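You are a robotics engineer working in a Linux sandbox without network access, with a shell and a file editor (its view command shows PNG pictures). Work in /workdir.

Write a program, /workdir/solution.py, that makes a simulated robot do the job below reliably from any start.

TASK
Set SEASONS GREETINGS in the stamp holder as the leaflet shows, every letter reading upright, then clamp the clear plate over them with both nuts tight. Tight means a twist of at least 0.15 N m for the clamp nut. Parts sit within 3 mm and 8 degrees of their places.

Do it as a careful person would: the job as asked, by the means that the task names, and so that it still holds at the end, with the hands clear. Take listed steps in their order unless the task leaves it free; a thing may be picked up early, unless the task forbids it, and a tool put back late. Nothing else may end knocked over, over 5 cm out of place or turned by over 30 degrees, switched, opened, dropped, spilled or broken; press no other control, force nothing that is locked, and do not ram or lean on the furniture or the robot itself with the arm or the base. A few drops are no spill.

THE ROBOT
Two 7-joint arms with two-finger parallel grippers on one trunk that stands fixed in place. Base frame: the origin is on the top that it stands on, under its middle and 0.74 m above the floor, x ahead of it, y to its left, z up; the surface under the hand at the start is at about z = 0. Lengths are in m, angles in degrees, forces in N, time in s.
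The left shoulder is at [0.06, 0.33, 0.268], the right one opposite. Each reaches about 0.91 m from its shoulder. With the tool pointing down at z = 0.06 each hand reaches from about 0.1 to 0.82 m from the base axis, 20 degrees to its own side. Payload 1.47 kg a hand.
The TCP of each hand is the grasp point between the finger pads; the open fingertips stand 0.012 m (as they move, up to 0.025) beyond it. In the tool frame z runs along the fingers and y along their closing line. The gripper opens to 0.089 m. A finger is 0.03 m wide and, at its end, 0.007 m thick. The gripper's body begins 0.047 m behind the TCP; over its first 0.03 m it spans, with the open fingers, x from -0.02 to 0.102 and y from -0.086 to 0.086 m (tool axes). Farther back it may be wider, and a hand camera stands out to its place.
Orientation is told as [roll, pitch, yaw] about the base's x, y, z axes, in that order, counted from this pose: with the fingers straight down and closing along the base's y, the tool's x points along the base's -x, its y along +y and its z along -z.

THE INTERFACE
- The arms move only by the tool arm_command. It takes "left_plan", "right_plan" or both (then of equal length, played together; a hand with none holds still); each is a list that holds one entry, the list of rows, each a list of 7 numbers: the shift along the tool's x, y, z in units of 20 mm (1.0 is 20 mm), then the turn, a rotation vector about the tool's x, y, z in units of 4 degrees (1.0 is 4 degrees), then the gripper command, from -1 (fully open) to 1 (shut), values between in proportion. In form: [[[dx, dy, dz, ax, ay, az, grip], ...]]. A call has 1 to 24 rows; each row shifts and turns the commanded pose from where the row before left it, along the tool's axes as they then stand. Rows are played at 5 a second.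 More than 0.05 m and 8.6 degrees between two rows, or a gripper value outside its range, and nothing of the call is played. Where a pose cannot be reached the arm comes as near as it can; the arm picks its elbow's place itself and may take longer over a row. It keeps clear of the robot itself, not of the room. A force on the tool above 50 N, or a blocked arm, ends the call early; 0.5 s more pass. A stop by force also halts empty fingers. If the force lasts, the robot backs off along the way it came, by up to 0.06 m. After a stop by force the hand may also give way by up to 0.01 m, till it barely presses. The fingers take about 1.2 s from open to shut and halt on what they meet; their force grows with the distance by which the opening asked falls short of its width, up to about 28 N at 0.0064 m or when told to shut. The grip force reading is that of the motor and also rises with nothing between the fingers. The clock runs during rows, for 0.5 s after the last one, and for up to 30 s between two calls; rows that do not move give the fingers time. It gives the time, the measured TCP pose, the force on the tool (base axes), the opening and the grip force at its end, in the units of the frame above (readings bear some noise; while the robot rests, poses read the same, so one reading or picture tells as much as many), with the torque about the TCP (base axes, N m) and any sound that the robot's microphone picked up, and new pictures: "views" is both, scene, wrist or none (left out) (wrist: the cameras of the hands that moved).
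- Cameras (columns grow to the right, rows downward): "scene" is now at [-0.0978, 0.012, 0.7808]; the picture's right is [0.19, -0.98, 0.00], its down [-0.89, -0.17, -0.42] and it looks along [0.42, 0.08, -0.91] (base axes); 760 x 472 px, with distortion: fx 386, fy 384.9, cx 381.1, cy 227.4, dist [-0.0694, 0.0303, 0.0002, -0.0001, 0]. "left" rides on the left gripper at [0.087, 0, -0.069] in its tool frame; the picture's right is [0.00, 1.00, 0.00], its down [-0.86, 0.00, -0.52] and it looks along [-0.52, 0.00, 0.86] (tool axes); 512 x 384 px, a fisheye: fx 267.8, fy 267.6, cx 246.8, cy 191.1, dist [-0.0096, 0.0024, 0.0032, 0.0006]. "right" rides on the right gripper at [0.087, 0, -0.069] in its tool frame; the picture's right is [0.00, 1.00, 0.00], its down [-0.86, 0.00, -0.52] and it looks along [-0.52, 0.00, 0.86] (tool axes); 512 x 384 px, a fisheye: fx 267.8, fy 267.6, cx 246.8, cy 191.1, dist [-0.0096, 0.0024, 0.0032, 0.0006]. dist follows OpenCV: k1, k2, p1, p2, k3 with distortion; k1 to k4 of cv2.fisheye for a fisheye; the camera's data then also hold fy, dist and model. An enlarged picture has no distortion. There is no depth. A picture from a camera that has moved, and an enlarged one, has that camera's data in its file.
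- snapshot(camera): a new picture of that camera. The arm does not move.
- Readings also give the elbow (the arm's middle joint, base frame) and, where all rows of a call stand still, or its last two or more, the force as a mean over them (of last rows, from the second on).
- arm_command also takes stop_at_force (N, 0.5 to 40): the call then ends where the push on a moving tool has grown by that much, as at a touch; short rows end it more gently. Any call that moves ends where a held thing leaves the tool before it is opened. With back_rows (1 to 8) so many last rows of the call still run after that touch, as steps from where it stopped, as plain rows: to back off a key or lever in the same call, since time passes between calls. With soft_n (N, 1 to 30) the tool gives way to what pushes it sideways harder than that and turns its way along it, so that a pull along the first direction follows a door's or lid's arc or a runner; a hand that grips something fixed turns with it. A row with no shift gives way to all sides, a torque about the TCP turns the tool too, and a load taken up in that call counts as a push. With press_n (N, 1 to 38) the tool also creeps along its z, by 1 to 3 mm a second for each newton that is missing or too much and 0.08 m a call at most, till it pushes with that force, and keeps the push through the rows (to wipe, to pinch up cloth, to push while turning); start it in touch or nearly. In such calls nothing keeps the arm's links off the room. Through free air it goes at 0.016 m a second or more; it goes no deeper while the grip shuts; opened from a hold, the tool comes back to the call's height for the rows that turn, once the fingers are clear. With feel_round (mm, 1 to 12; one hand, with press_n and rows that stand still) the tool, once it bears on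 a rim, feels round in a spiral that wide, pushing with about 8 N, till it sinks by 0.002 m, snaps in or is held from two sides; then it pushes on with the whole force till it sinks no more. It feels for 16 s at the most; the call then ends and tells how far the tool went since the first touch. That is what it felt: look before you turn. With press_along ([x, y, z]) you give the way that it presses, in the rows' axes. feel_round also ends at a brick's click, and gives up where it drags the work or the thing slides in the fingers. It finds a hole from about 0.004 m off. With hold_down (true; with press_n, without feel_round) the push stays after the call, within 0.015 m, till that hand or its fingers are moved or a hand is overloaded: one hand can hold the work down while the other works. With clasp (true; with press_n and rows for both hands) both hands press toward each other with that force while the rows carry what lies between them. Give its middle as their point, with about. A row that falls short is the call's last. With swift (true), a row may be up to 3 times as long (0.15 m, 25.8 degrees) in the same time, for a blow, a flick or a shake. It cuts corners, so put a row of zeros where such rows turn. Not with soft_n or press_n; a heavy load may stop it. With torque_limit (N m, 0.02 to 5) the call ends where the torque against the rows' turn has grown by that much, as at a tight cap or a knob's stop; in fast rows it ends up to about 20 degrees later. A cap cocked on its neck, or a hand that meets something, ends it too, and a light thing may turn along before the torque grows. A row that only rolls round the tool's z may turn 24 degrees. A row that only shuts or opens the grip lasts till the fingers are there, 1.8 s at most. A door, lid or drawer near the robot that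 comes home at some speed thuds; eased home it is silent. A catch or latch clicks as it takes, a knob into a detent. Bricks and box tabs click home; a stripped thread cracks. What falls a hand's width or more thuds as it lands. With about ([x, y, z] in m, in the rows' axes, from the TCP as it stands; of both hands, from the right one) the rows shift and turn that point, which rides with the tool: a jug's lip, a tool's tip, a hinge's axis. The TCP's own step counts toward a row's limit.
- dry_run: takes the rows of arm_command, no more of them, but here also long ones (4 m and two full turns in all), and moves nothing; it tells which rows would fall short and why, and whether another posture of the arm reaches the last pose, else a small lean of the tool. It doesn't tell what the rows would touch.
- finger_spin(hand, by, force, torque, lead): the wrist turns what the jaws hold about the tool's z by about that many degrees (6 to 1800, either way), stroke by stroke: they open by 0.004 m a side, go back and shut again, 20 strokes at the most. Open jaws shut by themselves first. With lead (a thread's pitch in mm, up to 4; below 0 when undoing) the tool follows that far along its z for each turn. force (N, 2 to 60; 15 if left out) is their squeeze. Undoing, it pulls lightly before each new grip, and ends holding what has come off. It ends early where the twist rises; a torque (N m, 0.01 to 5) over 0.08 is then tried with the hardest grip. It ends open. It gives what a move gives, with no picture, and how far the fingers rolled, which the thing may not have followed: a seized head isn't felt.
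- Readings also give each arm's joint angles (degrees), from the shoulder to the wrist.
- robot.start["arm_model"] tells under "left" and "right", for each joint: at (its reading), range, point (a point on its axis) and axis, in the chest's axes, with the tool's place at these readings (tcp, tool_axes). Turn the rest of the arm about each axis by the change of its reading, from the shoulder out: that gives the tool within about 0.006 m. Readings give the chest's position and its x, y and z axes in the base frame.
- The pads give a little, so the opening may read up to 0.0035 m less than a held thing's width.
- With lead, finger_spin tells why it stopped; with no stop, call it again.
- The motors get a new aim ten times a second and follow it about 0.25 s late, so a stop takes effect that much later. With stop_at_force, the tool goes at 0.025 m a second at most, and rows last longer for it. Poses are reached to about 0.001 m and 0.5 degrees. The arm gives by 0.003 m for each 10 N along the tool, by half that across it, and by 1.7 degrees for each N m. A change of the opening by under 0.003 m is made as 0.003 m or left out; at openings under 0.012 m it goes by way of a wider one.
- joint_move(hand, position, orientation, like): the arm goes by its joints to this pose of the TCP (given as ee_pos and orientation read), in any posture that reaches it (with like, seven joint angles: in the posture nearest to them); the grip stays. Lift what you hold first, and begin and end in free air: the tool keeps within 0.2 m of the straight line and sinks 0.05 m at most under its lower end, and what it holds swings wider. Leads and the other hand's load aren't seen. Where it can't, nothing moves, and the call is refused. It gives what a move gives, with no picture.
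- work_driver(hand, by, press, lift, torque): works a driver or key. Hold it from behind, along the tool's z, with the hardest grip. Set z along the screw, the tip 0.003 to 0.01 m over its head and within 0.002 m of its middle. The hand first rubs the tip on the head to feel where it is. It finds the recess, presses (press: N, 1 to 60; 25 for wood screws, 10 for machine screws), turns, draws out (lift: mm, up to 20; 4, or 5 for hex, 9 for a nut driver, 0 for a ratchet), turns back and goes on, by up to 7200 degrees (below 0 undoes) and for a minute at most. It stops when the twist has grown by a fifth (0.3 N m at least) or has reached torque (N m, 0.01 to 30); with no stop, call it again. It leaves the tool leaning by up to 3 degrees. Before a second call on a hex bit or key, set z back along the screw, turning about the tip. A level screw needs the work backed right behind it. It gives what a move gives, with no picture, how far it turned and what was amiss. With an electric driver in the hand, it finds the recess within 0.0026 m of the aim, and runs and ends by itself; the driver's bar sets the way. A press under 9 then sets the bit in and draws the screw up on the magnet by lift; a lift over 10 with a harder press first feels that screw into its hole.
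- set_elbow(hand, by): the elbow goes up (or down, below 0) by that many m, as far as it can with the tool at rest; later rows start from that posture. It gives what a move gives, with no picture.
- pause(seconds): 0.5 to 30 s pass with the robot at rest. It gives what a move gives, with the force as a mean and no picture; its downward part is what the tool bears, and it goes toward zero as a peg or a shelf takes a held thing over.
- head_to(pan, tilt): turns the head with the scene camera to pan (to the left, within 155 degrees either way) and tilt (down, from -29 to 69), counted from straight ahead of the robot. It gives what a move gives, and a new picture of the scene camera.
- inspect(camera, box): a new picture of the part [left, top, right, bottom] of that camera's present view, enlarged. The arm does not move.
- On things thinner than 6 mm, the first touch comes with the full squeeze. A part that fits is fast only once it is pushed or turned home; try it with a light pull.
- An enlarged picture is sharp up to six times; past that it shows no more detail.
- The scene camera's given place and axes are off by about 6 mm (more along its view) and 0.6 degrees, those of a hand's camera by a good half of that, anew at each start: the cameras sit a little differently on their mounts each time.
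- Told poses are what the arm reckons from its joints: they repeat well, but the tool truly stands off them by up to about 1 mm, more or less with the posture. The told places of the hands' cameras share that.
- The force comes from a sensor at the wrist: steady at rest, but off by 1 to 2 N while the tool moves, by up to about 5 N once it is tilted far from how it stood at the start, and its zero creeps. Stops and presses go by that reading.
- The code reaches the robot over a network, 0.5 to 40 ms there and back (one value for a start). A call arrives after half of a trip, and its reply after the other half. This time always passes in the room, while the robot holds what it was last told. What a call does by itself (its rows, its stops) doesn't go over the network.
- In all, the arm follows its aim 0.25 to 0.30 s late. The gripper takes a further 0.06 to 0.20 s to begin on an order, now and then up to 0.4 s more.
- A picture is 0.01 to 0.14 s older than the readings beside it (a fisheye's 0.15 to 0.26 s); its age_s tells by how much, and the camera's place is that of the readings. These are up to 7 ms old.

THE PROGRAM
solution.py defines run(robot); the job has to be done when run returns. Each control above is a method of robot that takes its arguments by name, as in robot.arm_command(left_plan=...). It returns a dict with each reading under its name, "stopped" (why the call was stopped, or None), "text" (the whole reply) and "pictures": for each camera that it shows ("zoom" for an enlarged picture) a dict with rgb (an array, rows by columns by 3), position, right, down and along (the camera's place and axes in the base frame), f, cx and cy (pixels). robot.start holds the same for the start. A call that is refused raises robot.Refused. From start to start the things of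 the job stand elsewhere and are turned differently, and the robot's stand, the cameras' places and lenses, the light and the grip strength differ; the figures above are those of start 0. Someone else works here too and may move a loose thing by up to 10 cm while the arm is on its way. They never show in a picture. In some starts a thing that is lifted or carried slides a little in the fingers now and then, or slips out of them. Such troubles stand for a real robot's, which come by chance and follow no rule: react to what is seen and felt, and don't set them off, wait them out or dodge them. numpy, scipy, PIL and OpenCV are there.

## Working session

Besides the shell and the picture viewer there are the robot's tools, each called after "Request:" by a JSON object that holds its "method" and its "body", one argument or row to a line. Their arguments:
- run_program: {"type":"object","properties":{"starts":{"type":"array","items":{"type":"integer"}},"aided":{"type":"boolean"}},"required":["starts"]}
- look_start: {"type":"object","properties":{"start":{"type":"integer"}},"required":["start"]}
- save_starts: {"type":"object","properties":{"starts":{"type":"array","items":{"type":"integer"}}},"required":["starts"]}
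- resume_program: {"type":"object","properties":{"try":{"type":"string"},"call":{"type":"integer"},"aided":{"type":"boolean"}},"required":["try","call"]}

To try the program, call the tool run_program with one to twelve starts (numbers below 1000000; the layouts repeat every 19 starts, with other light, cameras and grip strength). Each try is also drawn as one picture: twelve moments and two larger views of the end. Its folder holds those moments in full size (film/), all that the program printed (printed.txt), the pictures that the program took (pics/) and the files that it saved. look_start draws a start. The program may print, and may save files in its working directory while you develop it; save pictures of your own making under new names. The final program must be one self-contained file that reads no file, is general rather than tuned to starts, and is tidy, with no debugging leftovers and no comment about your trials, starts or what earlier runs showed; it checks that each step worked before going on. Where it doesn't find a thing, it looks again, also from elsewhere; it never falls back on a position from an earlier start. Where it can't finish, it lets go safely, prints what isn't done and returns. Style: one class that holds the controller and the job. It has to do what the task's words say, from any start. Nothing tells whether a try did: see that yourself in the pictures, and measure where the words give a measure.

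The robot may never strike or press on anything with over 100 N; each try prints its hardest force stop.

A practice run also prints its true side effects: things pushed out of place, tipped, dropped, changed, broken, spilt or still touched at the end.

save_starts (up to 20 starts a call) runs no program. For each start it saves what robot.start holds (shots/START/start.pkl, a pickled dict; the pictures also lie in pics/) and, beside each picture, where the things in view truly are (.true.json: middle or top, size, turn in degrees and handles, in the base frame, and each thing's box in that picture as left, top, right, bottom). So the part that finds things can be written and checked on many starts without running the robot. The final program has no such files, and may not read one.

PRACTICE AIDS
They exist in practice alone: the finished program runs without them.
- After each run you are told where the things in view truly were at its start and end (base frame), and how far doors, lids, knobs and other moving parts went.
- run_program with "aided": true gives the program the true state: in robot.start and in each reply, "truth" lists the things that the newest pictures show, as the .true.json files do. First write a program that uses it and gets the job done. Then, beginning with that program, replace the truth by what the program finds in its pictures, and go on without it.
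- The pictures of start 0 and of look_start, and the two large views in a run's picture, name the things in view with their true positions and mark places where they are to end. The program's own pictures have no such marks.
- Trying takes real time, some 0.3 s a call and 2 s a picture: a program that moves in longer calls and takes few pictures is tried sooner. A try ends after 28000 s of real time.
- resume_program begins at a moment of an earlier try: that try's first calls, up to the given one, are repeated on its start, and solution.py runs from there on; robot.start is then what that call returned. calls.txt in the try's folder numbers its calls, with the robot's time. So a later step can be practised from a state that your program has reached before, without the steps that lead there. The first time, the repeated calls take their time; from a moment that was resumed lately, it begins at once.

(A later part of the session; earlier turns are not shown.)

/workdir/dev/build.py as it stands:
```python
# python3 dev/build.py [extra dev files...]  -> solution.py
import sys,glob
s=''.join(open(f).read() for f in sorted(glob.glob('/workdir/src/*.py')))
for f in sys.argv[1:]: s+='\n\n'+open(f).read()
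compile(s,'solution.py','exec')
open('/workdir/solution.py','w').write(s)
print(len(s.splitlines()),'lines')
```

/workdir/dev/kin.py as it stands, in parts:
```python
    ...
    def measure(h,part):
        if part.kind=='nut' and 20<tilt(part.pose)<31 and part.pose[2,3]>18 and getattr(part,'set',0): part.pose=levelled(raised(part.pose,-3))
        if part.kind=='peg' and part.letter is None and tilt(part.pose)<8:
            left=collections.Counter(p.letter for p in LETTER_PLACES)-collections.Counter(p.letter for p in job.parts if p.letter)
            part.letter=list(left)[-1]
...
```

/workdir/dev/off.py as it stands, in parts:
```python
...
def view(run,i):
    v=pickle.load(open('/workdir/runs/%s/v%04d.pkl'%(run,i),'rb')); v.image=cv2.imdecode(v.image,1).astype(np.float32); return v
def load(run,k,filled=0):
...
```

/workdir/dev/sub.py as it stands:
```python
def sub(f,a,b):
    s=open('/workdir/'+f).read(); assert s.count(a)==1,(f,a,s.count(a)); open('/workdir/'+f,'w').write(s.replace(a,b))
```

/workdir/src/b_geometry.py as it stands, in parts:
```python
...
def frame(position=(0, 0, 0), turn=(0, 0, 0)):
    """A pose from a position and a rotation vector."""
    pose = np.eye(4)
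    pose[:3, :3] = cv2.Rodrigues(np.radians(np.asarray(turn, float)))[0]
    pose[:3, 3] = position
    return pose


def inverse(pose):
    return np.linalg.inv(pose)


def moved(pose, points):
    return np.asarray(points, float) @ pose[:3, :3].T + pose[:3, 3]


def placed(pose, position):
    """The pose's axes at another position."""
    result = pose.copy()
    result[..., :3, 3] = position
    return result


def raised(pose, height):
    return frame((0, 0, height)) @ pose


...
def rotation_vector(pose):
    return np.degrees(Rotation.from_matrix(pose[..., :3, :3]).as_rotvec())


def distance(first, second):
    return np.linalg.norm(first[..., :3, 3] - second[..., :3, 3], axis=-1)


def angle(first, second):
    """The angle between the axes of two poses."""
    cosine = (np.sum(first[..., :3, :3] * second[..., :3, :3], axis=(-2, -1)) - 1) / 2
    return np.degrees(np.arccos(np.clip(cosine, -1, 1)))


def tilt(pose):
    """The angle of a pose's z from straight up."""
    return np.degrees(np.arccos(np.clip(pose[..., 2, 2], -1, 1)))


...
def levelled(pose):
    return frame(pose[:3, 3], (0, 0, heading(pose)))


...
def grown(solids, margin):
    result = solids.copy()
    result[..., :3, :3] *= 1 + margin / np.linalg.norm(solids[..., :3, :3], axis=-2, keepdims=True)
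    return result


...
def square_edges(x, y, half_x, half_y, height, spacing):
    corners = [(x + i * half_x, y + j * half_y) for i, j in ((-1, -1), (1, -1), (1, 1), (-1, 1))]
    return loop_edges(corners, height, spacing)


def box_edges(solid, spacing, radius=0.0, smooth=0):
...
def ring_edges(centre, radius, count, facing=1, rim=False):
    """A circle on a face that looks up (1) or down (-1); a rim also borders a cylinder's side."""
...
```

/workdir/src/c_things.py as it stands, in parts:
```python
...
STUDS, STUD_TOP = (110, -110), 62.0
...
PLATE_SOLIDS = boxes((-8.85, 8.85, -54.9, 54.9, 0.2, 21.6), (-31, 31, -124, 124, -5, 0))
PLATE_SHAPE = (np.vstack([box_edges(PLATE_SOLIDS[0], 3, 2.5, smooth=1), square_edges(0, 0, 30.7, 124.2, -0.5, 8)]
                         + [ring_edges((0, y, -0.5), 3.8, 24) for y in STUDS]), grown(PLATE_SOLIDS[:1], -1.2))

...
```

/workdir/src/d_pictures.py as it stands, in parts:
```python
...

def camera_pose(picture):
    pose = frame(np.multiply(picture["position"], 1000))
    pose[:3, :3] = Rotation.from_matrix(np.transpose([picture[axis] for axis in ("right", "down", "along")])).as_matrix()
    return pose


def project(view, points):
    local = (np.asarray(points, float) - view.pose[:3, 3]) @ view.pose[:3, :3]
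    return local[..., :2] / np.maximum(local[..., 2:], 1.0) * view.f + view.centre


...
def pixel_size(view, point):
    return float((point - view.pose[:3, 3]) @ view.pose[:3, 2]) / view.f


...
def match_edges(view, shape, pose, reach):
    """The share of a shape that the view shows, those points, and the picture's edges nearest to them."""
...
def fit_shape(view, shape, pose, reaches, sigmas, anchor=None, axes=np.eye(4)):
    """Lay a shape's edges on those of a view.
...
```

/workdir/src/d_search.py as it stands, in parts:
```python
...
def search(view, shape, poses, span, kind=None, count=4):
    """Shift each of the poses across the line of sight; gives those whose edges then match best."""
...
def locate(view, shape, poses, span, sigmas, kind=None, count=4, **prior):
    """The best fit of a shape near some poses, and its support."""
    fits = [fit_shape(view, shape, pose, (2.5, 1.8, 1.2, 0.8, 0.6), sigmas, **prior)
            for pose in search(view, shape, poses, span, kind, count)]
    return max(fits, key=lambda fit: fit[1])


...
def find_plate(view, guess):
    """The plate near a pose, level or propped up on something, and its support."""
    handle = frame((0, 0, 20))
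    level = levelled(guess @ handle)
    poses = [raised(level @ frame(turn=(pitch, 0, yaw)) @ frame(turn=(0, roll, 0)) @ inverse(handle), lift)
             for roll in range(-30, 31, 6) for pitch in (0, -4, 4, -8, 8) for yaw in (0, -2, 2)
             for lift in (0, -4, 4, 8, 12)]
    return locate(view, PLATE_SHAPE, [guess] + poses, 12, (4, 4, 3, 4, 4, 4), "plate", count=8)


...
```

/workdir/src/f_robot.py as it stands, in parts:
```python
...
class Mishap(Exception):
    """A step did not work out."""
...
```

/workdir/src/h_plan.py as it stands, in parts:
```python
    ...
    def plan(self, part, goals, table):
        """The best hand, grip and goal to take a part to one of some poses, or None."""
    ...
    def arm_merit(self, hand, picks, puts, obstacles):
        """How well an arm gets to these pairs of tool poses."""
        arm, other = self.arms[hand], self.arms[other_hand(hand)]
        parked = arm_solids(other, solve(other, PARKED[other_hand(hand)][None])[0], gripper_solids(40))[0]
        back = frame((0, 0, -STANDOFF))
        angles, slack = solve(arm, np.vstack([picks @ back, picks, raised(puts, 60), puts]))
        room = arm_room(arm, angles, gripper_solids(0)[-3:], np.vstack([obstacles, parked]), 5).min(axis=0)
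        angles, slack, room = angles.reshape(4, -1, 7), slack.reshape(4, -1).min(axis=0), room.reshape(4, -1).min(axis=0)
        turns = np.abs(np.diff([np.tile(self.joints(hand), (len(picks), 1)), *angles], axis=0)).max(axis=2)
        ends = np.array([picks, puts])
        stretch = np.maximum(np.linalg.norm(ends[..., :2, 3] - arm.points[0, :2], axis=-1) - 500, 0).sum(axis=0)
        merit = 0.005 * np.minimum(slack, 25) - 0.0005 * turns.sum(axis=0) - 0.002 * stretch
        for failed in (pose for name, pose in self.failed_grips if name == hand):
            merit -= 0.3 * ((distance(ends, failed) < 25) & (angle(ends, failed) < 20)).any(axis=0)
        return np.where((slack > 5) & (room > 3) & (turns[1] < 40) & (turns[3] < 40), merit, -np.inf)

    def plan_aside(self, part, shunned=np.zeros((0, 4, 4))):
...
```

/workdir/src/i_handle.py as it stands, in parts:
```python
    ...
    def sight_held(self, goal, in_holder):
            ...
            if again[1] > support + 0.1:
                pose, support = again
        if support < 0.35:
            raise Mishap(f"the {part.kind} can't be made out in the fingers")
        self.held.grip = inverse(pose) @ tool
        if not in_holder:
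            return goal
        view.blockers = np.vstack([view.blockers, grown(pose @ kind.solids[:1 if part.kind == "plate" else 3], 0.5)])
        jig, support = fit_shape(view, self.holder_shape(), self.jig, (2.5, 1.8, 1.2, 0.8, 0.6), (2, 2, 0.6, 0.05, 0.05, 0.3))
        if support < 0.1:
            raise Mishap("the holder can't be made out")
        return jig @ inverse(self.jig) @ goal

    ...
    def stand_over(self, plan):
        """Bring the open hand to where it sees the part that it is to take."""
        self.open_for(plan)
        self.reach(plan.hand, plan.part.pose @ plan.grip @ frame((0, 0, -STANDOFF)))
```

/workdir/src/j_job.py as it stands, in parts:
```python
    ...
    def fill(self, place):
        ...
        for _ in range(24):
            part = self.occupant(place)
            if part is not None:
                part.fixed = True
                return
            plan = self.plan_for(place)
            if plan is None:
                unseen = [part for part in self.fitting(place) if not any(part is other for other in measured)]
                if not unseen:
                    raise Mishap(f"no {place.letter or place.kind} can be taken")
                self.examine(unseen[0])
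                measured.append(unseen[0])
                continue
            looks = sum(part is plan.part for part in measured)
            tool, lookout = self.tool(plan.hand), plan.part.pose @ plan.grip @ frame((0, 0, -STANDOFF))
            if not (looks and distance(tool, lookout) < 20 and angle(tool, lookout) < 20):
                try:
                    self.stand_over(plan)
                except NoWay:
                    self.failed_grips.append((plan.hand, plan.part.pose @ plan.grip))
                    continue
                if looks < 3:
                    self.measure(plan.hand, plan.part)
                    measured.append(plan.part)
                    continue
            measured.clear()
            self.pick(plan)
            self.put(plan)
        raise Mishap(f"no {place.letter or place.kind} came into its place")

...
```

```bash
cd /workdir; cat > /tmp/p4.py <<'E'
exec(open('/workdir/dev/off.py').read())
rng=np.random.default_rng(1)
items=pickle.load(open('/tmp/plates.pkl','rb'))
HANDLE=(box_edges(PLATE_SOLIDS[0], 3, 2.5, smooth=1),PLATE_SHAPE[1])
f=lambda p:'%s %s'%(p[:3,3],rotation_vector(p))
def hs(v,p): return fit_shape(v,HANDLE,p,(0.6,),(.01,)*6)[1]
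sel=[o for o in items if o[2]<0.68]+[o for o in items if o[2]>=0.68][::5]
for run,i,sup,pos,rv in sel[int(sys.argv[1])::2]:
    v=view(run,i); g=frame(pos,rv)
    ref=find_plate(v,g); ref=max(ref,find_plate(v,ref[0]),key=lambda x:x[1])
    out=[]
    for k in range(3):
        gg=placed(frame(turn=rng.normal(0,3,3)*(1,1,.3))@ref[0],ref[0][:3,3]+np.array([-.4,0,1])*rng.choice([-7,7])+rng.normal(0,1,3))
        a=find_plate(v,gg); b=max(a,find_plate(v,a[0]),key=lambda x:x[1])
        out.append('%.2f/%.2f d%.1f a%.1f > %.2f/%.2f d%.1f a%.1f'%(a[1],hs(v,a[0]),distance(a[0],ref[0]),angle(a[0],ref[0]),b[1],hs(v,b[0]),distance(b[0],ref[0]),angle(b[0],ref[0])))
    print(run,i,'%.2f/%.2f t%.0f'%(ref[1],hs(v,ref[0]),tilt(ref[0])),' | '.join(out),flush=True)
E
export OMP_NUM_THREADS=1; (python3 /tmp/p4.py 0 > /tmp/o0 & python3 /tmp/p4.py 1 > /tmp/o1; wait); cat /tmp/o0 /tmp/o1 | sort
```

```text
030_start10 456 0.66/0.96 t6 0.66/0.95 d0.3 a0.3 > 0.66/0.95 d0.3 a0.3 | 0.66/0.95 d0.2 a0.1 > 0.66/0.95 d0.2 a0.1 | 0.66/0.95 d0.2 a0.1 > 0.66/0.95 d0.2 a0.1
030_start10 469 0.65/0.71 t0 0.63/0.69 d0.1 a0.0 > 0.65/0.70 d0.0 a0.0 | 0.55/0.67 d0.5 a0.4 > 0.65/0.70 d0.0 a0.0 | 0.54/0.72 d1.5 a2.3 > 0.64/0.69 d0.0 a0.1
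030_start15 416 0.66/0.95 t4 0.66/0.95 d0.0 a0.0 > 0.66/0.95 d0.0 a0.0 | 0.66/0.95 d0.0 a0.0 > 0.66/0.95 d0.0 a0.0 | 0.67/0.95 d0.0 a0.0 > 0.67/0.95 d0.0 a0.0
030_start18 419 0.67/0.71 t1 0.64/0.69 d0.9 a0.8 > 0.64/0.69 d0.9 a0.8 | 0.63/0.44 d0.5 a1.0 > 0.64/0.45 d0.4 a1.0 | 0.62/0.65 d1.0 a1.0 > 0.62/0.65 d1.0 a1.0
030_start5 537 0.59/0.55 t7 0.59/0.51 d0.2 a0.0 > 0.59/0.51 d0.5 a0.4 | 0.55/0.56 d0.5 a0.7 > 0.58/0.55 d0.0 a0.1 | 0.56/0.57 d0.3 a0.5 > 0.57/0.54 d0.1 a0.1
030_start5 550 0.68/0.81 t1 0.66/0.76 d0.3 a0.5 > 0.66/0.76 d0.3 a0.5 | 0.61/0.62 d4.0 a3.3 > 0.67/0.81 d0.0 a0.0 | 0.67/0.71 d0.6 a6.0 > 0.68/0.71 d0.5 a5.6
031_start26 487 0.71/0.88 t0 0.72/0.81 d0.3 a0.3 > 0.72/0.81 d0.3 a0.3 | 0.71/0.88 d0.0 a0.0 > 0.71/0.88 d0.0 a0.0 | 0.49/0.68 d4.4 a5.1 > 0.71/0.88 d0.0 a0.0
031_start26 514 0.74/0.86 t0 0.73/0.86 d0.1 a0.1 > 0.73/0.86 d0.1 a0.1 | 0.74/0.86 d0.1 a0.0 > 0.74/0.86 d0.1 a0.0 | 0.74/0.86 d0.1 a0.0 > 0.74/0.86 d0.1 a0.0
031_start26 557 0.69/0.88 t0 0.69/0.88 d0.1 a0.0 > 0.69/0.88 d0.0 a0.0 | 0.70/0.88 d0.0 a0.0 > 0.70/0.88 d0.0 a0.0 | 0.69/0.82 d0.2 a0.1 > 0.70/0.88 d0.0 a0.0
031_start29 350 0.78/0.75 t1 0.72/0.74 d0.6 a1.4 > 0.77/0.80 d0.2 a0.1 | 0.74/0.75 d0.0 a0.1 > 0.78/0.67 d0.1 a0.1 | 0.80/0.83 d1.1 a2.1 > 0.80/0.83 d1.1 a2.1
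034_start59 368 0.82/0.98 t1 0.82/0.98 d0.0 a0.0 > 0.82/0.98 d0.0 a0.0 | 0.81/0.99 d0.0 a0.0 > 0.81/0.97 d0.5 a1.4 | 0.80/0.98 d0.4 a1.3 > 0.83/0.99 d0.0 a0.0
034_start60 352 0.57/0.31 t17 0.70/0.84 d8.6 a1.9 > 0.88/0.96 d7.2 a1.5 | 0.79/0.90 d8.1 a1.2 > 0.88/0.97 d7.2 a1.4 | 0.56/0.67 d9.4 a8.3 > 0.56/0.67 d9.4 a8.3
034_start60 434 0.78/0.88 t17 0.78/0.87 d0.0 a0.0 > 0.78/0.87 d0.0 a0.0 | 0.78/0.87 d0.0 a0.0 > 0.78/0.87 d0.0 a0.0 | 0.78/0.88 d0.0 a0.0 > 0.78/0.88 d0.0 a0.0
034_start60 493 0.71/0.90 t18 0.72/0.93 d0.2 a0.1 > 0.72/0.93 d0.1 a0.2 | 0.72/0.90 d0.1 a0.1 > 0.72/0.90 d0.1 a0.1 | 0.72/0.90 d0.0 a0.0 > 0.72/0.91 d0.0 a0.1
034_start64 358 0.76/0.72 t0 0.71/0.84 d0.8 a1.0 > 0.76/0.77 d0.2 a0.2 | 0.74/0.73 d0.0 a0.0 > 0.76/0.72 d0.1 a0.1 | 0.61/0.66 d2.7 a0.6 > 0.71/0.73 d0.1 a0.1
034_start65 374 0.63/0.71 t1 0.65/0.61 d0.8 a1.9 > 0.67/0.64 d1.0 a1.0 | 0.56/0.45 d4.9 a1.7 > 0.64/0.71 d0.0 a0.0 | 0.63/0.70 d0.0 a0.0 > 0.63/0.70 d0.0 a0.0
034_start71 376 0.73/0.75 t2 0.59/0.81 d1.2 a2.6 > 0.70/0.81 d0.8 a0.6 | 0.52/0.51 d1.1 a5.2 > 0.70/0.87 d2.1 a1.9 | 0.73/0.75 d0.0 a0.0 > 0.73/0.75 d0.0 a0.0
034_start71 378 0.66/0.63 t1 0.65/0.68 d0.1 a0.1 > 0.66/0.62 d0.0 a0.0 | 0.58/0.54 d1.2 a2.8 > 0.65/0.63 d0.0 a0.0 | 0.69/0.82 d0.5 a0.1 > 0.69/0.82 d0.5 a0.1
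034_start74 439 0.62/0.61 t4 0.62/0.67 d0.8 a1.3 > 0.62/0.97 d0.4 a1.0 | 0.61/0.60 d4.2 a3.4 > 0.61/0.60 d4.2 a3.4 | 0.64/0.74 d7.1 a7.7 > 0.65/0.74 d7.1 a7.5
035_start57 321 0.89/0.87 t0 0.85/0.92 d1.0 a0.2 > 0.89/0.88 d0.0 a0.0 | 0.89/0.87 d0.0 a0.0 > 0.89/0.87 d0.0 a0.0 | 0.84/0.93 d0.9 a0.3 > 0.89/0.89 d0.0 a0.0
035_start61 347 0.75/0.54 t0 0.73/0.69 d6.3 a5.1 > 0.73/0.69 d6.3 a5.1 | 0.76/0.65 d0.1 a0.2 > 0.76/0.65 d0.1 a0.2 | 0.73/0.66 d0.5 a0.8 > 0.74/0.52 d0.0 a0.1
035_start62 385 0.45/0.95 t5 0.39/0.58 d3.2 a8.9 > 0.45/0.95 d0.0 a0.0 | 0.41/0.59 d3.3 a8.7 > 0.43/0.95 d0.1 a0.1 | 0.44/0.95 d0.1 a0.1 > 0.45/0.95 d0.0 a0.0
035_start62 400 0.43/0.52 t7 0.44/0.94 d2.4 a5.3 > 0.44/0.94 d2.4 a5.3 | 0.42/0.52 d1.5 a3.7 > 0.44/0.95 d2.4 a5.3 | 0.39/0.56 d6.9 a11.9 > 0.39/0.53 d8.1 a11.6
035_start62 415 0.41/0.96 t5 0.48/0.51 d2.0 a5.4 > 0.48/0.51 d2.1 a5.3 | 0.46/0.51 d2.3 a5.2 > 0.48/0.51 d2.1 a5.4 | 0.39/0.69 d0.4 a0.4 > 0.48/0.96 d0.1 a0.3
035_start62 430 0.45/0.96 t5 0.42/0.97 d1.1 a1.2 > 0.42/0.97 d1.1 a1.2 | 0.38/0.52 d2.0 a5.4 > 0.38/0.52 d2.0 a5.4 | 0.38/0.56 d3.4 a5.2 > 0.42/0.52 d2.1 a4.7
035_start62 592 0.45/0.18 t2 0.43/0.48 d5.6 a9.4 > 0.44/0.41 d6.5 a11.1 | 0.47/0.23 d12.3 a4.2 > 0.47/0.23 d12.3 a4.2 | 0.43/0.43 d6.3 a6.5 > 0.47/0.26 d0.5 a3.7
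035_start68 320 0.69/0.98 t13 0.69/0.98 d0.0 a0.1 > 0.69/0.98 d0.0 a0.1 | 0.68/0.98 d0.0 a0.0 > 0.69/0.98 d0.0 a0.0 | 0.68/0.98 d0.0 a0.0 > 0.69/0.98 d0.0 a0.0
035_start69 362 0.73/0.82 t0 0.63/0.74 d1.5 a2.5 > 0.72/0.82 d0.1 a0.0 | 0.73/0.82 d0.0 a0.0 > 0.73/0.82 d0.0 a0.0 | 0.74/0.85 d0.5 a0.7 > 0.74/0.82 d0.0 a0.0
035_start73 304 0.62/0.97 t7 0.61/0.97 d0.5 a1.7 > 0.62/0.97 d0.0 a0.0 | 0.61/0.97 d0.5 a1.6 > 0.62/0.97 d0.0 a0.0 | 0.60/0.96 d0.6 a1.8 > 0.62/0.97 d0.0 a0.0
035_start75 477 0.73/0.90 t1 0.62/0.55 d2.1 a1.4 > 0.73/0.77 d0.1 a0.3 | 0.71/0.77 d0.3 a0.6 > 0.73/0.90 d0.0 a0.0 | 0.66/0.63 d0.7 a2.3 > 0.75/0.91 d0.1 a0.1
```

```bash
cd /workdir; cat > /tmp/e1.py <<'E'
exec(open('dev/sub.py').read())
sub('src/d_search.py','''    """The plate near a pose, level or propped up on something, and its support."""
    handle = frame((0, 0, 20))
    level = levelled(guess @ handle)
    poses = [raised(level @ frame(turn=(pitch, 0, yaw)) @ frame(turn=(0, roll, 0)) @ inverse(handle), lift)
             for roll in range(-30, 31, 6) for pitch in (0, -4, 4, -8, 8) for yaw in (0, -2, 2)
             for lift in (0, -4, 4, 8, 12)]
    return locate(view, PLATE_SHAPE, [guess] + poses, 12, (4, 4, 3, 4, 4, 4), "plate", count=8)
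''','''    """The plate near a pose, level or propped up, and its support.  The handle shows best, so it counts twice."""
    top, fits = frame((0, 0, 20)), []
    for _ in range(2):
        level = levelled(guess @ top)
        for pitch in (0, -4, 4, -8, 8):
            poses = [raised(level @ frame(turn=(pitch, 0, yaw)) @ frame(turn=(0, roll, 0)) @ inverse(top), lift)
                     for roll in range(-30, 31, 6) for yaw in (0, -2, 2) for lift in (0, -4, 4, -8, 8, 12)]
            for pose in search(view, PLATE_SHAPE, poses, 12, "plate", count=2):
                pose, whole = fit_shape(view, PLATE_SHAPE, pose, REACHES, (4, 4, 3, 4, 4, 4))
                fits.append((pose, (whole + fit_shape(view, HANDLE_SHAPE, pose, REACHES[-1:], (0.01,) * 6)[1]) / 2))
        guess, support = max(fits, key=lambda fit: fit[1])
    return guess, support
''')
sub('src/c_things.py','''PLATE_SHAPE = (np.vstack([box_edges(PLATE_SOLIDS[0], 3, 2.5, smooth=1), square_edges(0, 0, 30.7, 124.2, -0.5, 8)]
                         + [ring_edges((0, y, -0.5), 3.8, 24) for y in STUDS]), grown(PLATE_SOLIDS[:1], -1.2))''',
'''HANDLE_SHAPE = (box_edges(PLATE_SOLIDS[0], 3, 2.5, smooth=1), grown(PLATE_SOLIDS[:1], -1.2))
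PLATE_SHAPE = (np.vstack([HANDLE_SHAPE[0], square_edges(0, 0, 30.7, 124.2, -0.5, 8)]
                         + [ring_edges((0, y, -0.5), 3.8, 24) for y in STUDS]), HANDLE_SHAPE[1])''')
sub('src/d_pictures.py','''def camera_pose(picture):''','''REACHES = (2.5, 1.8, 1.2, 0.8, 0.6)     # how far the rounds of a fit look for edges


def camera_pose(picture):''')
import glob
for f in glob.glob('src/*.py'):
    s=open(f).read(); t=s.replace('pose, (2.5, 1.8, 1.2, 0.8, 0.6)','pose, REACHES').replace('self.jig, (2.5, 1.8, 1.2, 0.8, 0.6)','self.jig, REACHES')
    if t!=s: open(f,'w').write(t)
E
python3 /tmp/e1.py; grep -n "2.5, 1.8" src/*; python3 dev/build.py dev/tail.py
cat > /tmp/p4.py <<'E'
exec(open('/workdir/dev/off.py').read())
rng=np.random.default_rng(1)
items=pickle.load(open('/tmp/plates.pkl','rb'))
sel=[o for o in items if o[2]<0.68]+[o for o in items if o[2]>=0.68][::5]
for run,i,sup,pos,rv in sel[int(sys.argv[1])::2]:
    v=view(run,i); g=frame(pos,rv); t=time.time()
    ref=find_plate(v,g); t=time.time()-t; ref=max(ref,find_plate(v,ref[0]),key=lambda x:x[1])
    out=[]
    for k in range(3):
        gg=placed(frame(turn=rng.normal(0,3,3)*(1,1,.3))@ref[0],ref[0][:3,3]+np.array([-.4,0,1])*rng.choice([-7,7])+rng.normal(0,1,3))
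        a=find_plate(v,gg)
        out.append('%.2f d%.1f a%.1f'%(a[1],distance(a[0],ref[0]),angle(a[0],ref[0])))
    print(run,i,'%.2f z%.1f t%.0f %.0fs'%(ref[1],ref[0][2,3],tilt(ref[0]),t),' | '.join(out),flush=True)
E
export OMP_NUM_THREADS=1; (python3 /tmp/p4.py 0 > /tmp/o0 & python3 /tmp/p4.py 1 > /tmp/o1; wait); cat /tmp/o0 /tmp/o1 | sort
```

```text
src/d_pictures.py:5:REACHES = (2.5, 1.8, 1.2, 0.8, 0.6)     # how far the rounds of a fit look for edges
1876 lines
030_start10 456 0.81 z11.6 t6 4s 0.81 d0.1 a0.0 | 0.81 d0.1 a0.0 | 0.81 d0.0 a0.0
030_start10 469 0.67 z54.0 t0 4s 0.67 d0.0 a0.0 | 0.69 d0.2 a0.2 | 0.68 d0.0 a0.1
030_start15 416 0.80 z14.1 t4 4s 0.80 d0.0 a0.0 | 0.80 d0.0 a0.0 | 0.81 d0.0 a0.0
030_start18 419 0.65 z53.6 t0 4s 0.66 d0.5 a0.2 | 0.66 d0.1 a0.3 | 0.67 d0.2 a0.4
030_start5 537 0.76 z9.4 t5 4s 0.76 d0.0 a0.0 | 0.76 d0.0 a0.0 | 0.76 d0.0 a0.0
030_start5 550 0.74 z53.0 t1 4s 0.74 d0.0 a0.0 | 0.71 d0.1 a0.5 | 0.75 d0.0 a0.0
031_start26 487 0.80 z21.1 t0 5s 0.79 d0.0 a0.0 | 0.79 d0.0 a0.0 | 0.78 d0.1 a0.0
031_start26 514 0.80 z21.1 t0 5s 0.80 d0.1 a0.1 | 0.80 d0.1 a0.1 | 0.80 d0.0 a0.0
031_start26 557 0.79 z21.6 t0 4s 0.79 d0.0 a0.0 | 0.79 d0.0 a0.0 | 0.79 d0.0 a0.0
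031_start29 350 0.78 z53.9 t1 5s 0.79 d0.9 a0.5 | 0.78 d0.0 a0.0 | 0.80 d0.9 a2.0
034_start59 368 0.90 z5.2 t1 4s 0.90 d0.0 a0.0 | 0.90 d0.0 a0.0 | 0.90 d0.0 a0.0
034_start60 352 0.92 z15.2 t18 3s 0.93 d0.1 a0.1 | 0.93 d0.1 a0.1 | 0.93 d0.1 a0.1
034_start60 434 0.84 z14.7 t18 4s 0.83 d0.2 a0.2 | 0.83 d0.2 a0.3 | 0.83 d0.1 a0.1
034_start60 493 0.81 z14.5 t18 5s 0.82 d0.1 a0.0 | 0.82 d0.0 a0.1 | 0.82 d0.0 a0.0
034_start64 358 0.74 z53.4 t0 4s 0.74 d0.4 a0.5 | 0.74 d0.0 a0.0 | 0.74 d0.0 a0.0
034_start65 374 0.66 z54.1 t1 5s 0.66 d0.0 a0.0 | 0.66 d0.1 a0.1 | 0.66 d0.0 a0.0
034_start71 376 0.79 z52.7 t1 5s 0.79 d0.0 a0.0 | 0.79 d0.1 a0.0 | 0.79 d0.0 a0.0
034_start71 378 0.69 z53.1 t1 4s 0.67 d0.1 a0.1 | 0.60 d1.7 a6.0 | 0.73 d0.5 a0.7
034_start74 439 0.69 z10.6 t1 5s 0.77 d3.0 a3.2 | 0.79 d3.2 a3.3 | 0.78 d3.5 a3.1
035_start57 321 0.91 z22.2 t0 6s 0.90 d0.4 a0.5 | 0.90 d0.4 a0.5 | 0.89 d0.5 a0.5
035_start61 347 0.80 z53.7 t0 5s 0.74 d2.4 a2.7 | 0.75 d0.9 a0.5 | 0.74 d1.7 a3.2
035_start62 385 0.70 z11.2 t5 4s 0.70 d0.1 a0.1 | 0.62 d0.1 a0.4 | 0.70 d0.0 a0.0
035_start62 400 0.66 z11.1 t5 4s 0.49 d0.4 a0.5 | 0.49 d0.4 a0.5 | 0.69 d0.1 a0.3
035_start62 415 0.55 z11.2 t5 4s 0.58 d0.1 a0.1 | 0.59 d0.2 a0.1 | 0.60 d0.1 a0.1
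035_start62 430 0.56 z11.4 t5 4s 0.70 d0.3 a0.5 | 0.47 d14.1 a5.2 | 0.55 d0.0 a0.0
035_start62 592 0.46 z58.9 t11 4s 0.45 d9.6 a20.3 | 0.47 d9.9 a17.2 | 0.42 d12.0 a7.7
035_start68 320 0.83 z14.9 t13 5s 0.83 d0.1 a0.1 | 0.83 d0.0 a0.0 | 0.83 d0.0 a0.0
035_start69 362 0.77 z53.1 t0 4s 0.77 d0.0 a0.0 | 0.78 d1.1 a3.4 | 0.79 d0.5 a0.7
035_start73 304 0.80 z15.7 t7 4s 0.80 d0.0 a0.0 | 0.80 d0.0 a0.0 | 0.80 d0.0 a0.0
035_start75 477 0.78 z53.0 t1 6s 0.75 d0.9 a0.3 | 0.75 d0.9 a0.3 | 0.75 d0.7 a0.2
```

```bash
cd /workdir; python3 - <<'E'
exec(open('dev/sub.py').read())
sub('src/d_search.py','fit_shape(view, HANDLE_SHAPE, pose, REACHES[-1:], (0.01,) * 6)[1]','fit_shape(view, HANDLE_SHAPE, pose, REACHES[2:], (0.3,) * 6)[1]')
E
python3 dev/build.py dev/tail.py; sed -i 's/^sel=.*/sel=[o for o in items if o[0] in ("035_start62","034_start74","035_start61","034_start71","030_start18")]/' /tmp/p4.py
export OMP_NUM_THREADS=1; (python3 /tmp/p4.py 0 > /tmp/o0 & python3 /tmp/p4.py 1 > /tmp/o1; wait); cat /tmp/o0 /tmp/o1 | sort
```

```text
1876 lines
030_start18 404 0.81 z13.4 t3 4s 0.81 d0.3 a0.5 | 0.82 d0.6 a0.4 | 0.82 d0.6 a0.5
030_start18 419 0.67 z53.6 t0 4s 0.72 d0.9 a0.6 | 0.68 d0.2 a0.5 | 0.65 d0.7 a0.2
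034_start71 363 0.84 z22.6 t1 4s 0.84 d0.0 a0.0 | 0.86 d0.1 a0.0 | 0.84 d0.0 a0.0
034_start71 376 0.79 z52.7 t1 4s 0.79 d0.1 a0.0 | 0.79 d0.1 a0.0 | 0.70 d1.0 a0.8
034_start71 378 0.72 z53.1 t1 3s 0.73 d0.2 a0.2 | 0.73 d0.0 a0.0 | 0.70 d0.4 a0.6
034_start74 439 0.69 z10.6 t1 4s 0.79 d3.7 a3.4 | 0.80 d3.1 a3.3 | 0.80 d3.5 a3.2
034_start74 455 0.74 z53.5 t0 4s 0.75 d0.0 a0.0 | 0.79 d0.6 a0.4 | 0.81 d1.2 a1.1
035_start61 332 0.93 z10.5 t6 3s 0.93 d0.0 a0.0 | 0.93 d0.0 a0.0 | 0.93 d0.0 a0.0
035_start61 345 0.84 z52.9 t1 3s 0.77 d2.3 a2.8 | 0.76 d1.3 a3.7 | 0.84 d1.1 a3.1
035_start61 347 0.79 z53.9 t0 3s 0.79 d0.0 a0.0 | 0.80 d1.6 a1.4 | 0.72 d0.1 a0.1
035_start62 385 0.57 z11.6 t5 3s 0.56 d0.0 a0.0 | 0.57 d0.0 a0.0 | 0.70 d0.4 a0.6
035_start62 400 0.66 z11.2 t5 3s 0.66 d0.1 a0.1 | 0.55 d0.4 a0.5 | 0.66 d0.0 a0.0
035_start62 415 0.61 z11.2 t5 4s 0.68 d0.4 a0.3 | 0.72 d0.4 a0.6 | 0.61 d0.0 a0.0
035_start62 430 0.52 z11.7 t5 2s 0.70 d0.5 a0.7 | 0.50 d0.1 a0.0 | 0.60 d0.8 a0.9
035_start62 592 0.46 z58.9 t11 3s 0.46 d9.6 a17.2 | 0.43 d5.7 a12.6 | 0.46 d5.3 a12.3
```

```bash
cd /workdir; cat > /tmp/p5.py <<'E'
exec(open('/workdir/dev/off.py').read())
np.set_printoptions(precision=2)
v=view('035_start62',430); p,s=find_plate(v,frame([134.94, 142.19, 11.31], [-0.4, -5.3, 11.3])); print(s,p[:3,3],rotation_vector(p))
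for sig in (0.01,0.3,1,3):
    q,h=fit_shape(v,HANDLE_SHAPE,p,REACHES[2:],(sig,)*6); print(sig,h,q[:3,3],rotation_vector(q))
sh,pts,found,n,tr=match_edges(v,HANDLE_SHAPE,p,0.6); e=np.sum((project(v,moved(p,pts))-found)*n,axis=1)*pixel_size(v,p[:3,3])
m=np.abs(n[:,1])>.7
print(np.c_[pts[m],e[m],tr[m]], pixel_size(v,p[:3,3]))
im=cv2.resize(v.image,None,fx=4,fy=4,interpolation=cv2.INTER_CUBIC)[...,::-1].copy()
for u in project(v,moved(p,pts)): cv2.circle(im,tuple(int(x) for x in ((u+.5)*4-.5)),2,(0,255,0),-1)
cv2.imwrite('/workdir/scratch/a.png',np.hstack([im[700:1000,800:1200],im[1500:1800,800:1200]]))
E
python3 /tmp/p5.py
```

```text
0.5194692023232794 [134.8  142.31  11.69] [ 0.3  -4.98 11.33]
0.01 0.607561503194452 [134.8  142.31  11.69] [ 0.3  -4.98 11.33]
0.3 0.7328358745110161 [134.83 142.32  11.46] [ 0.2  -5.01 11.33]
1 0.979104293778469 [134.93 142.57  10.75] [ 0.04 -5.24 11.32]
3 0.9881171311067722 [135.04 142.84  10.4 ] [ 0.27 -5.59 11.32]
[[ -3.81 -54.71   1.74   0.1    1.  ]
 [ -1.27 -54.71   1.74   0.07   1.  ]
 [  1.27 -54.71   1.74   0.05   1.  ]
 [  3.81 -54.71   1.74   0.01   1.  ]
 [ -3.81  53.84  21.15   0.79   1.  ]
 [ -1.27  53.84  21.15   0.75   1.  ]
 [  1.27  53.84  21.15   0.73   1.  ]
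 [  3.81  53.84  21.15   0.75   1.  ]] 0.43872924627461035[ WARN:0@4.571] global loadsave.cpp:1063 imwrite_ Unsupported depth image for selected encoder is fallbacked to CV_8U.
```

View /workdir/scratch/a.png

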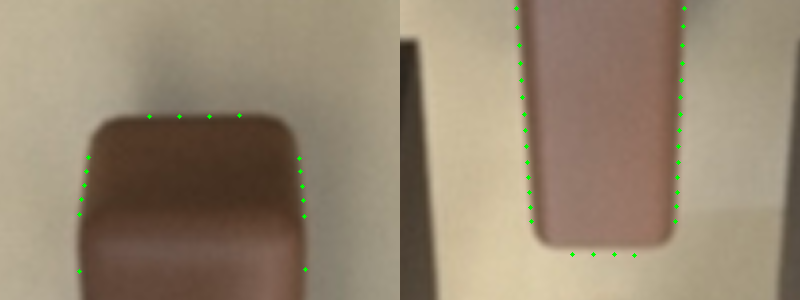

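```bash
cd /workdir; python3 - <<'E'
exec(open('dev/sub.py').read())
sub('src/d_search.py','''                fits.append((pose, (whole + fit_shape(view, HANDLE_SHAPE, pose, REACHES[2:], (0.3,) * 6)[1]) / 2))
''','''                pose, handle = fit_shape(view, HANDLE_SHAPE, pose, REACHES[2:], (0.8,) * 6)
                fits.append((pose, (whole + handle) / 2))
''')
E
python3 dev/build.py dev/tail.py; sed -i 's/^sel=.*/sel=[o for o in items if o[0] in ("035_start62","034_start74","035_start61","034_start71","030_start18","035_start69","035_start75","034_start65")]/' /tmp/p4.py
export OMP_NUM_THREADS=1; (python3 /tmp/p4.py 0 > /tmp/o0 & python3 /tmp/p4.py 1 > /tmp/o1; wait); cat /tmp/o0 /tmp/o1 | sort
```

```text
1877 lines
030_start18 404 0.82 z12.8 t3 3s 0.82 d0.0 a0.0 | 0.82 d0.0 a0.0 | 0.83 d0.1 a0.2
030_start18 419 0.75 z52.3 t1 3s 0.75 d0.0 a0.1 | 0.75 d0.0 a0.0 | 0.74 d0.2 a0.1
034_start65 361 0.90 z11.9 t5 3s 0.90 d0.1 a0.4 | 0.90 d0.0 a0.0 | 0.90 d0.1 a0.3
034_start65 374 0.72 z53.9 t1 2s 0.72 d0.0 a0.0 | 0.72 d1.0 a0.8 | 0.72 d0.0 a0.0
034_start71 363 0.85 z22.5 t1 4s 0.85 d0.0 a0.0 | 0.86 d0.1 a0.0 | 0.86 d0.1 a0.0
034_start71 376 0.78 z53.1 t3 3s 0.81 d1.3 a2.7 | 0.81 d1.3 a2.7 | 0.81 d1.3 a2.7
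034_start71 378 0.76 z52.5 t1 3s 0.63 d2.2 a6.2 | 0.60 d1.4 a5.6 | 0.75 d0.1 a0.1
034_start74 439 0.76 z13.6 t4 3s 0.81 d0.1 a0.4 | 0.81 d0.6 a1.7 | 0.79 d0.1 a0.4
034_start74 455 0.78 z52.4 t0 4s 0.83 d0.3 a0.7 | 0.77 d0.5 a1.0 | 0.77 d0.0 a0.0
035_start61 332 0.93 z10.5 t6 4s 0.93 d0.0 a0.0 | 0.93 d0.0 a0.0 | 0.93 d0.0 a0.0
035_start61 345 0.85 z52.4 t1 3s 0.85 d0.0 a0.0 | 0.84 d0.0 a0.0 | 0.85 d0.0 a0.0
035_start61 347 0.80 z53.0 t0 3s 0.81 d0.1 a0.1 | 0.81 d0.0 a0.1 | 0.81 d0.0 a0.1
035_start62 385 0.71 z10.7 t5 2s 0.71 d0.0 a0.0 | 0.70 d0.0 a0.0 | 0.71 d0.0 a0.0
035_start62 400 0.67 z10.7 t5 4s 0.70 d0.1 a0.2 | 0.70 d0.1 a0.2 | 0.66 d0.1 a0.1
035_start62 415 0.73 z10.4 t5 2s 0.73 d0.0 a0.0 | 0.73 d0.0 a0.0 | 0.73 d0.0 a0.0
035_start62 430 0.64 z10.9 t5 4s 0.68 d0.7 a0.9 | 0.64 d0.1 a0.1 | 0.64 d0.0 a0.0
035_start62 592 0.45 z74.0 t10 3s 0.43 d15.7 a11.6 | 0.46 d22.6 a12.8 | 0.44 d0.4 a0.2
035_start69 346 0.88 z16.4 t7 4s 0.88 d0.1 a0.2 | 0.88 d0.0 a0.0 | 0.88 d0.1 a0.2
035_start69 362 0.80 z52.4 t1 2s 0.81 d0.0 a0.0 | 0.81 d0.3 a0.5 | 0.80 d0.0 a0.0
035_start75 463 0.88 z12.9 t4 2s 0.88 d0.0 a0.0 | 0.88 d0.1 a0.2 | 0.89 d0.2 a0.4
035_start75 477 0.80 z53.6 t1 4s 0.82 d0.4 a0.3 | 0.82 d0.4 a0.2 | 0.83 d0.2 a0.2
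```

```bash
cd /workdir; cat > /tmp/e2.py <<'E'
exec(open('dev/sub.py').read())
sub('src/h_plan.py','''        merit = 0.005 * np.minimum(slack, 25) - 0.0005 * turns.sum(axis=0) - 0.002 * stretch
        for failed in (pose for name, pose in self.failed_grips if name == hand):
            merit -= 0.3 * ((distance(ends, failed) < 25) & (angle(ends, failed) < 20)).any(axis=0)
        return np.where((slack > 5) & (room > 3) & (turns[1] < 40) & (turns[3] < 40), merit, -np.inf)
''','''        failures = sum(((distance(ends, pose) < 25) & (angle(ends, pose) < 20)).any(axis=0)
                       for name, pose in self.failed_grips if name == hand)
        merit = 0.005 * np.minimum(slack, 25) - 0.0005 * turns.sum(axis=0) - 0.002 * stretch - 0.3 * failures
        possible = (slack > 5) & (room > 3) & (turns[1] < 40) & (turns[3] < 40) & (failures < 2)
        return np.where(possible, merit, -np.inf)
''')
sub('src/j_job.py','''                if not unseen:
                    raise Mishap(f"no {place.letter or place.kind} can be taken")
''','''                if not unseen:
                    break
''')
sub('src/j_job.py','''                try:
                    self.stand_over(plan)
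                except NoWay:
                    self.failed_grips.append((plan.hand, plan.part.pose @ plan.grip))
                    continue
                if looks < 3:
                    self.measure(plan.hand, plan.part)
                    measured.append(plan.part)
                    continue
''','''                with contextlib.suppress(NoWay), self.trying(plan.hand, plan.part.pose @ plan.grip):
                    self.stand_over(plan)
                    if looks < 3:
                        self.measure(plan.hand, plan.part)
                    measured.append(plan.part)
                continue
''')
sub('src/j_job.py','''        raise Mishap(f"no {place.letter or place.kind} came into its place")''','''        self.failed_grips.clear()
        raise Mishap(f"no {place.letter or place.kind} could be brought to its place")''')
E
python3 /tmp/e2.py; cat dev/kin.py
```

```text
# python3 dev/kin.py RUN [survey] [filled]: the whole job offline, kinematics only
exec(open('/workdir/dev/off.py').read())
import collections
def kinematic(job,verbose=False):
    st=SimpleNamespace(tool=dict(PARKED),joints={h:solve(job.arms[h],PARKED[h][None])[0][0] for h in HANDS},width=dict(left=26,right=26),moves=0,notes=[],clock=0)
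    job.tool=lambda h:st.tool[h]; job.joints=lambda h:st.joints[h]; job.width=lambda h:st.width[h]
    def go(h,p,like=None):
        a,s=solve(job.arms[h],p[None]); st.tool[h]=p; st.joints[h]=a[0]; job.aims[h]=p
        if s[0]<0: st.notes.append('LIMIT %s %s %.0f'%(h,p[:3,3].round(),s[0]))
        return True
    job.glide=lambda h,t,**k:go(h,t)
    def swing(h,p,like): st.moves+=1; return go(h,p)
    job.swing=swing
    def sf(h,o): job.openings[h]=o; st.width[h]=o if o else (job.held.width if job.held else 24.5)
    job.set_fingers=sf
    job.play=lambda *a,**k:True
    def measure(h,part):
        if part.kind=='nut' and 20<tilt(part.pose)<31 and part.pose[2,3]>18 and getattr(part,'set',0): part.pose=levelled(raised(part.pose,-3))
        if part.kind=='peg' and part.letter is None and tilt(part.pose)<8:
            left=collections.Counter(p.letter for p in LETTER_PLACES)-collections.Counter(p.letter for p in job.parts if p.letter)
            part.letter=list(left)[-1]
    job.measure=measure
    job.sight_held=lambda goal,f:goal
    job.insert=lambda goal:job.glide(job.held.hand,goal@job.held.grip)
    job.run_down=lambda goal:None
    job.spin=lambda *a,**k:0
    put=job.put
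    def put2(plan):
        p0=plan.part.pose; plan.part.set=1
        if not plan.place or (plan.hand=='left')!=(p0[1,3]>0) and abs(p0[1,3])>150:
            st.notes.append('%s %s %s%s t%.0f %.0f/%.0f->%s t%.0f'%(plan.hand[0],'FINAL' if plan.place else 'aside',plan.part.letter or plan.part.kind,p0[:3,3].round().astype(int).tolist(),tilt(p0),180-tilt(p0@plan.grip),180-tilt(plan.goal@plan.grip),plan.goal[:3,3].round().astype(int).tolist(),tilt(plan.goal)))
        put(plan)
    job.put=put2
    tr=job.travel
    def travel(h,t):
        try: tr(h,t)
        except NoWay:
            n='NOWAY %s %s->%s%s'%(h,st.tool[h][:3,3].round(),t[:3,3].round(),' held' if job.held else '')
            if sum('NOWAY' in x for x in st.notes)<4: st.notes.append(n)
            raise
    job.travel=travel
    job.park_both=lambda:StampJob.park_both(job)
    t=time.time(); ok='OK'
    try:
        for place in PLACES:
            if place is PLATE_PLACE: job.park_both()
            job.fill(place)
        job.reading['stopped']='torque'; job.clamp(); job.park_both()
    except Mishap as e: ok='FAIL '+str(e)
    return '%s %.0fs swings %d'%(ok,time.time()-t,st.moves)+''.join('\n     '+n for n in st.notes)
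if __name__=='__main__':
    for run in sys.argv[1:]:
        job=load(run,0,0)
        miss={k:job.missing(k) for k in KINDS if job.missing(k)}
        for k,n in miss.items():
            for i in range(n):
                job.parts.append(new_part(k,None)); job.parts[-1].pose=frame((0,0,900))
                job.parts[-1].pose=raised(job.free_spots(job.parts[-1],np.zeros((0,4,4)))[0],KINDS[k].foot)
        print(run,'layout',int(run.split('start')[1])%19,miss,kinematic(job),flush=True)
```

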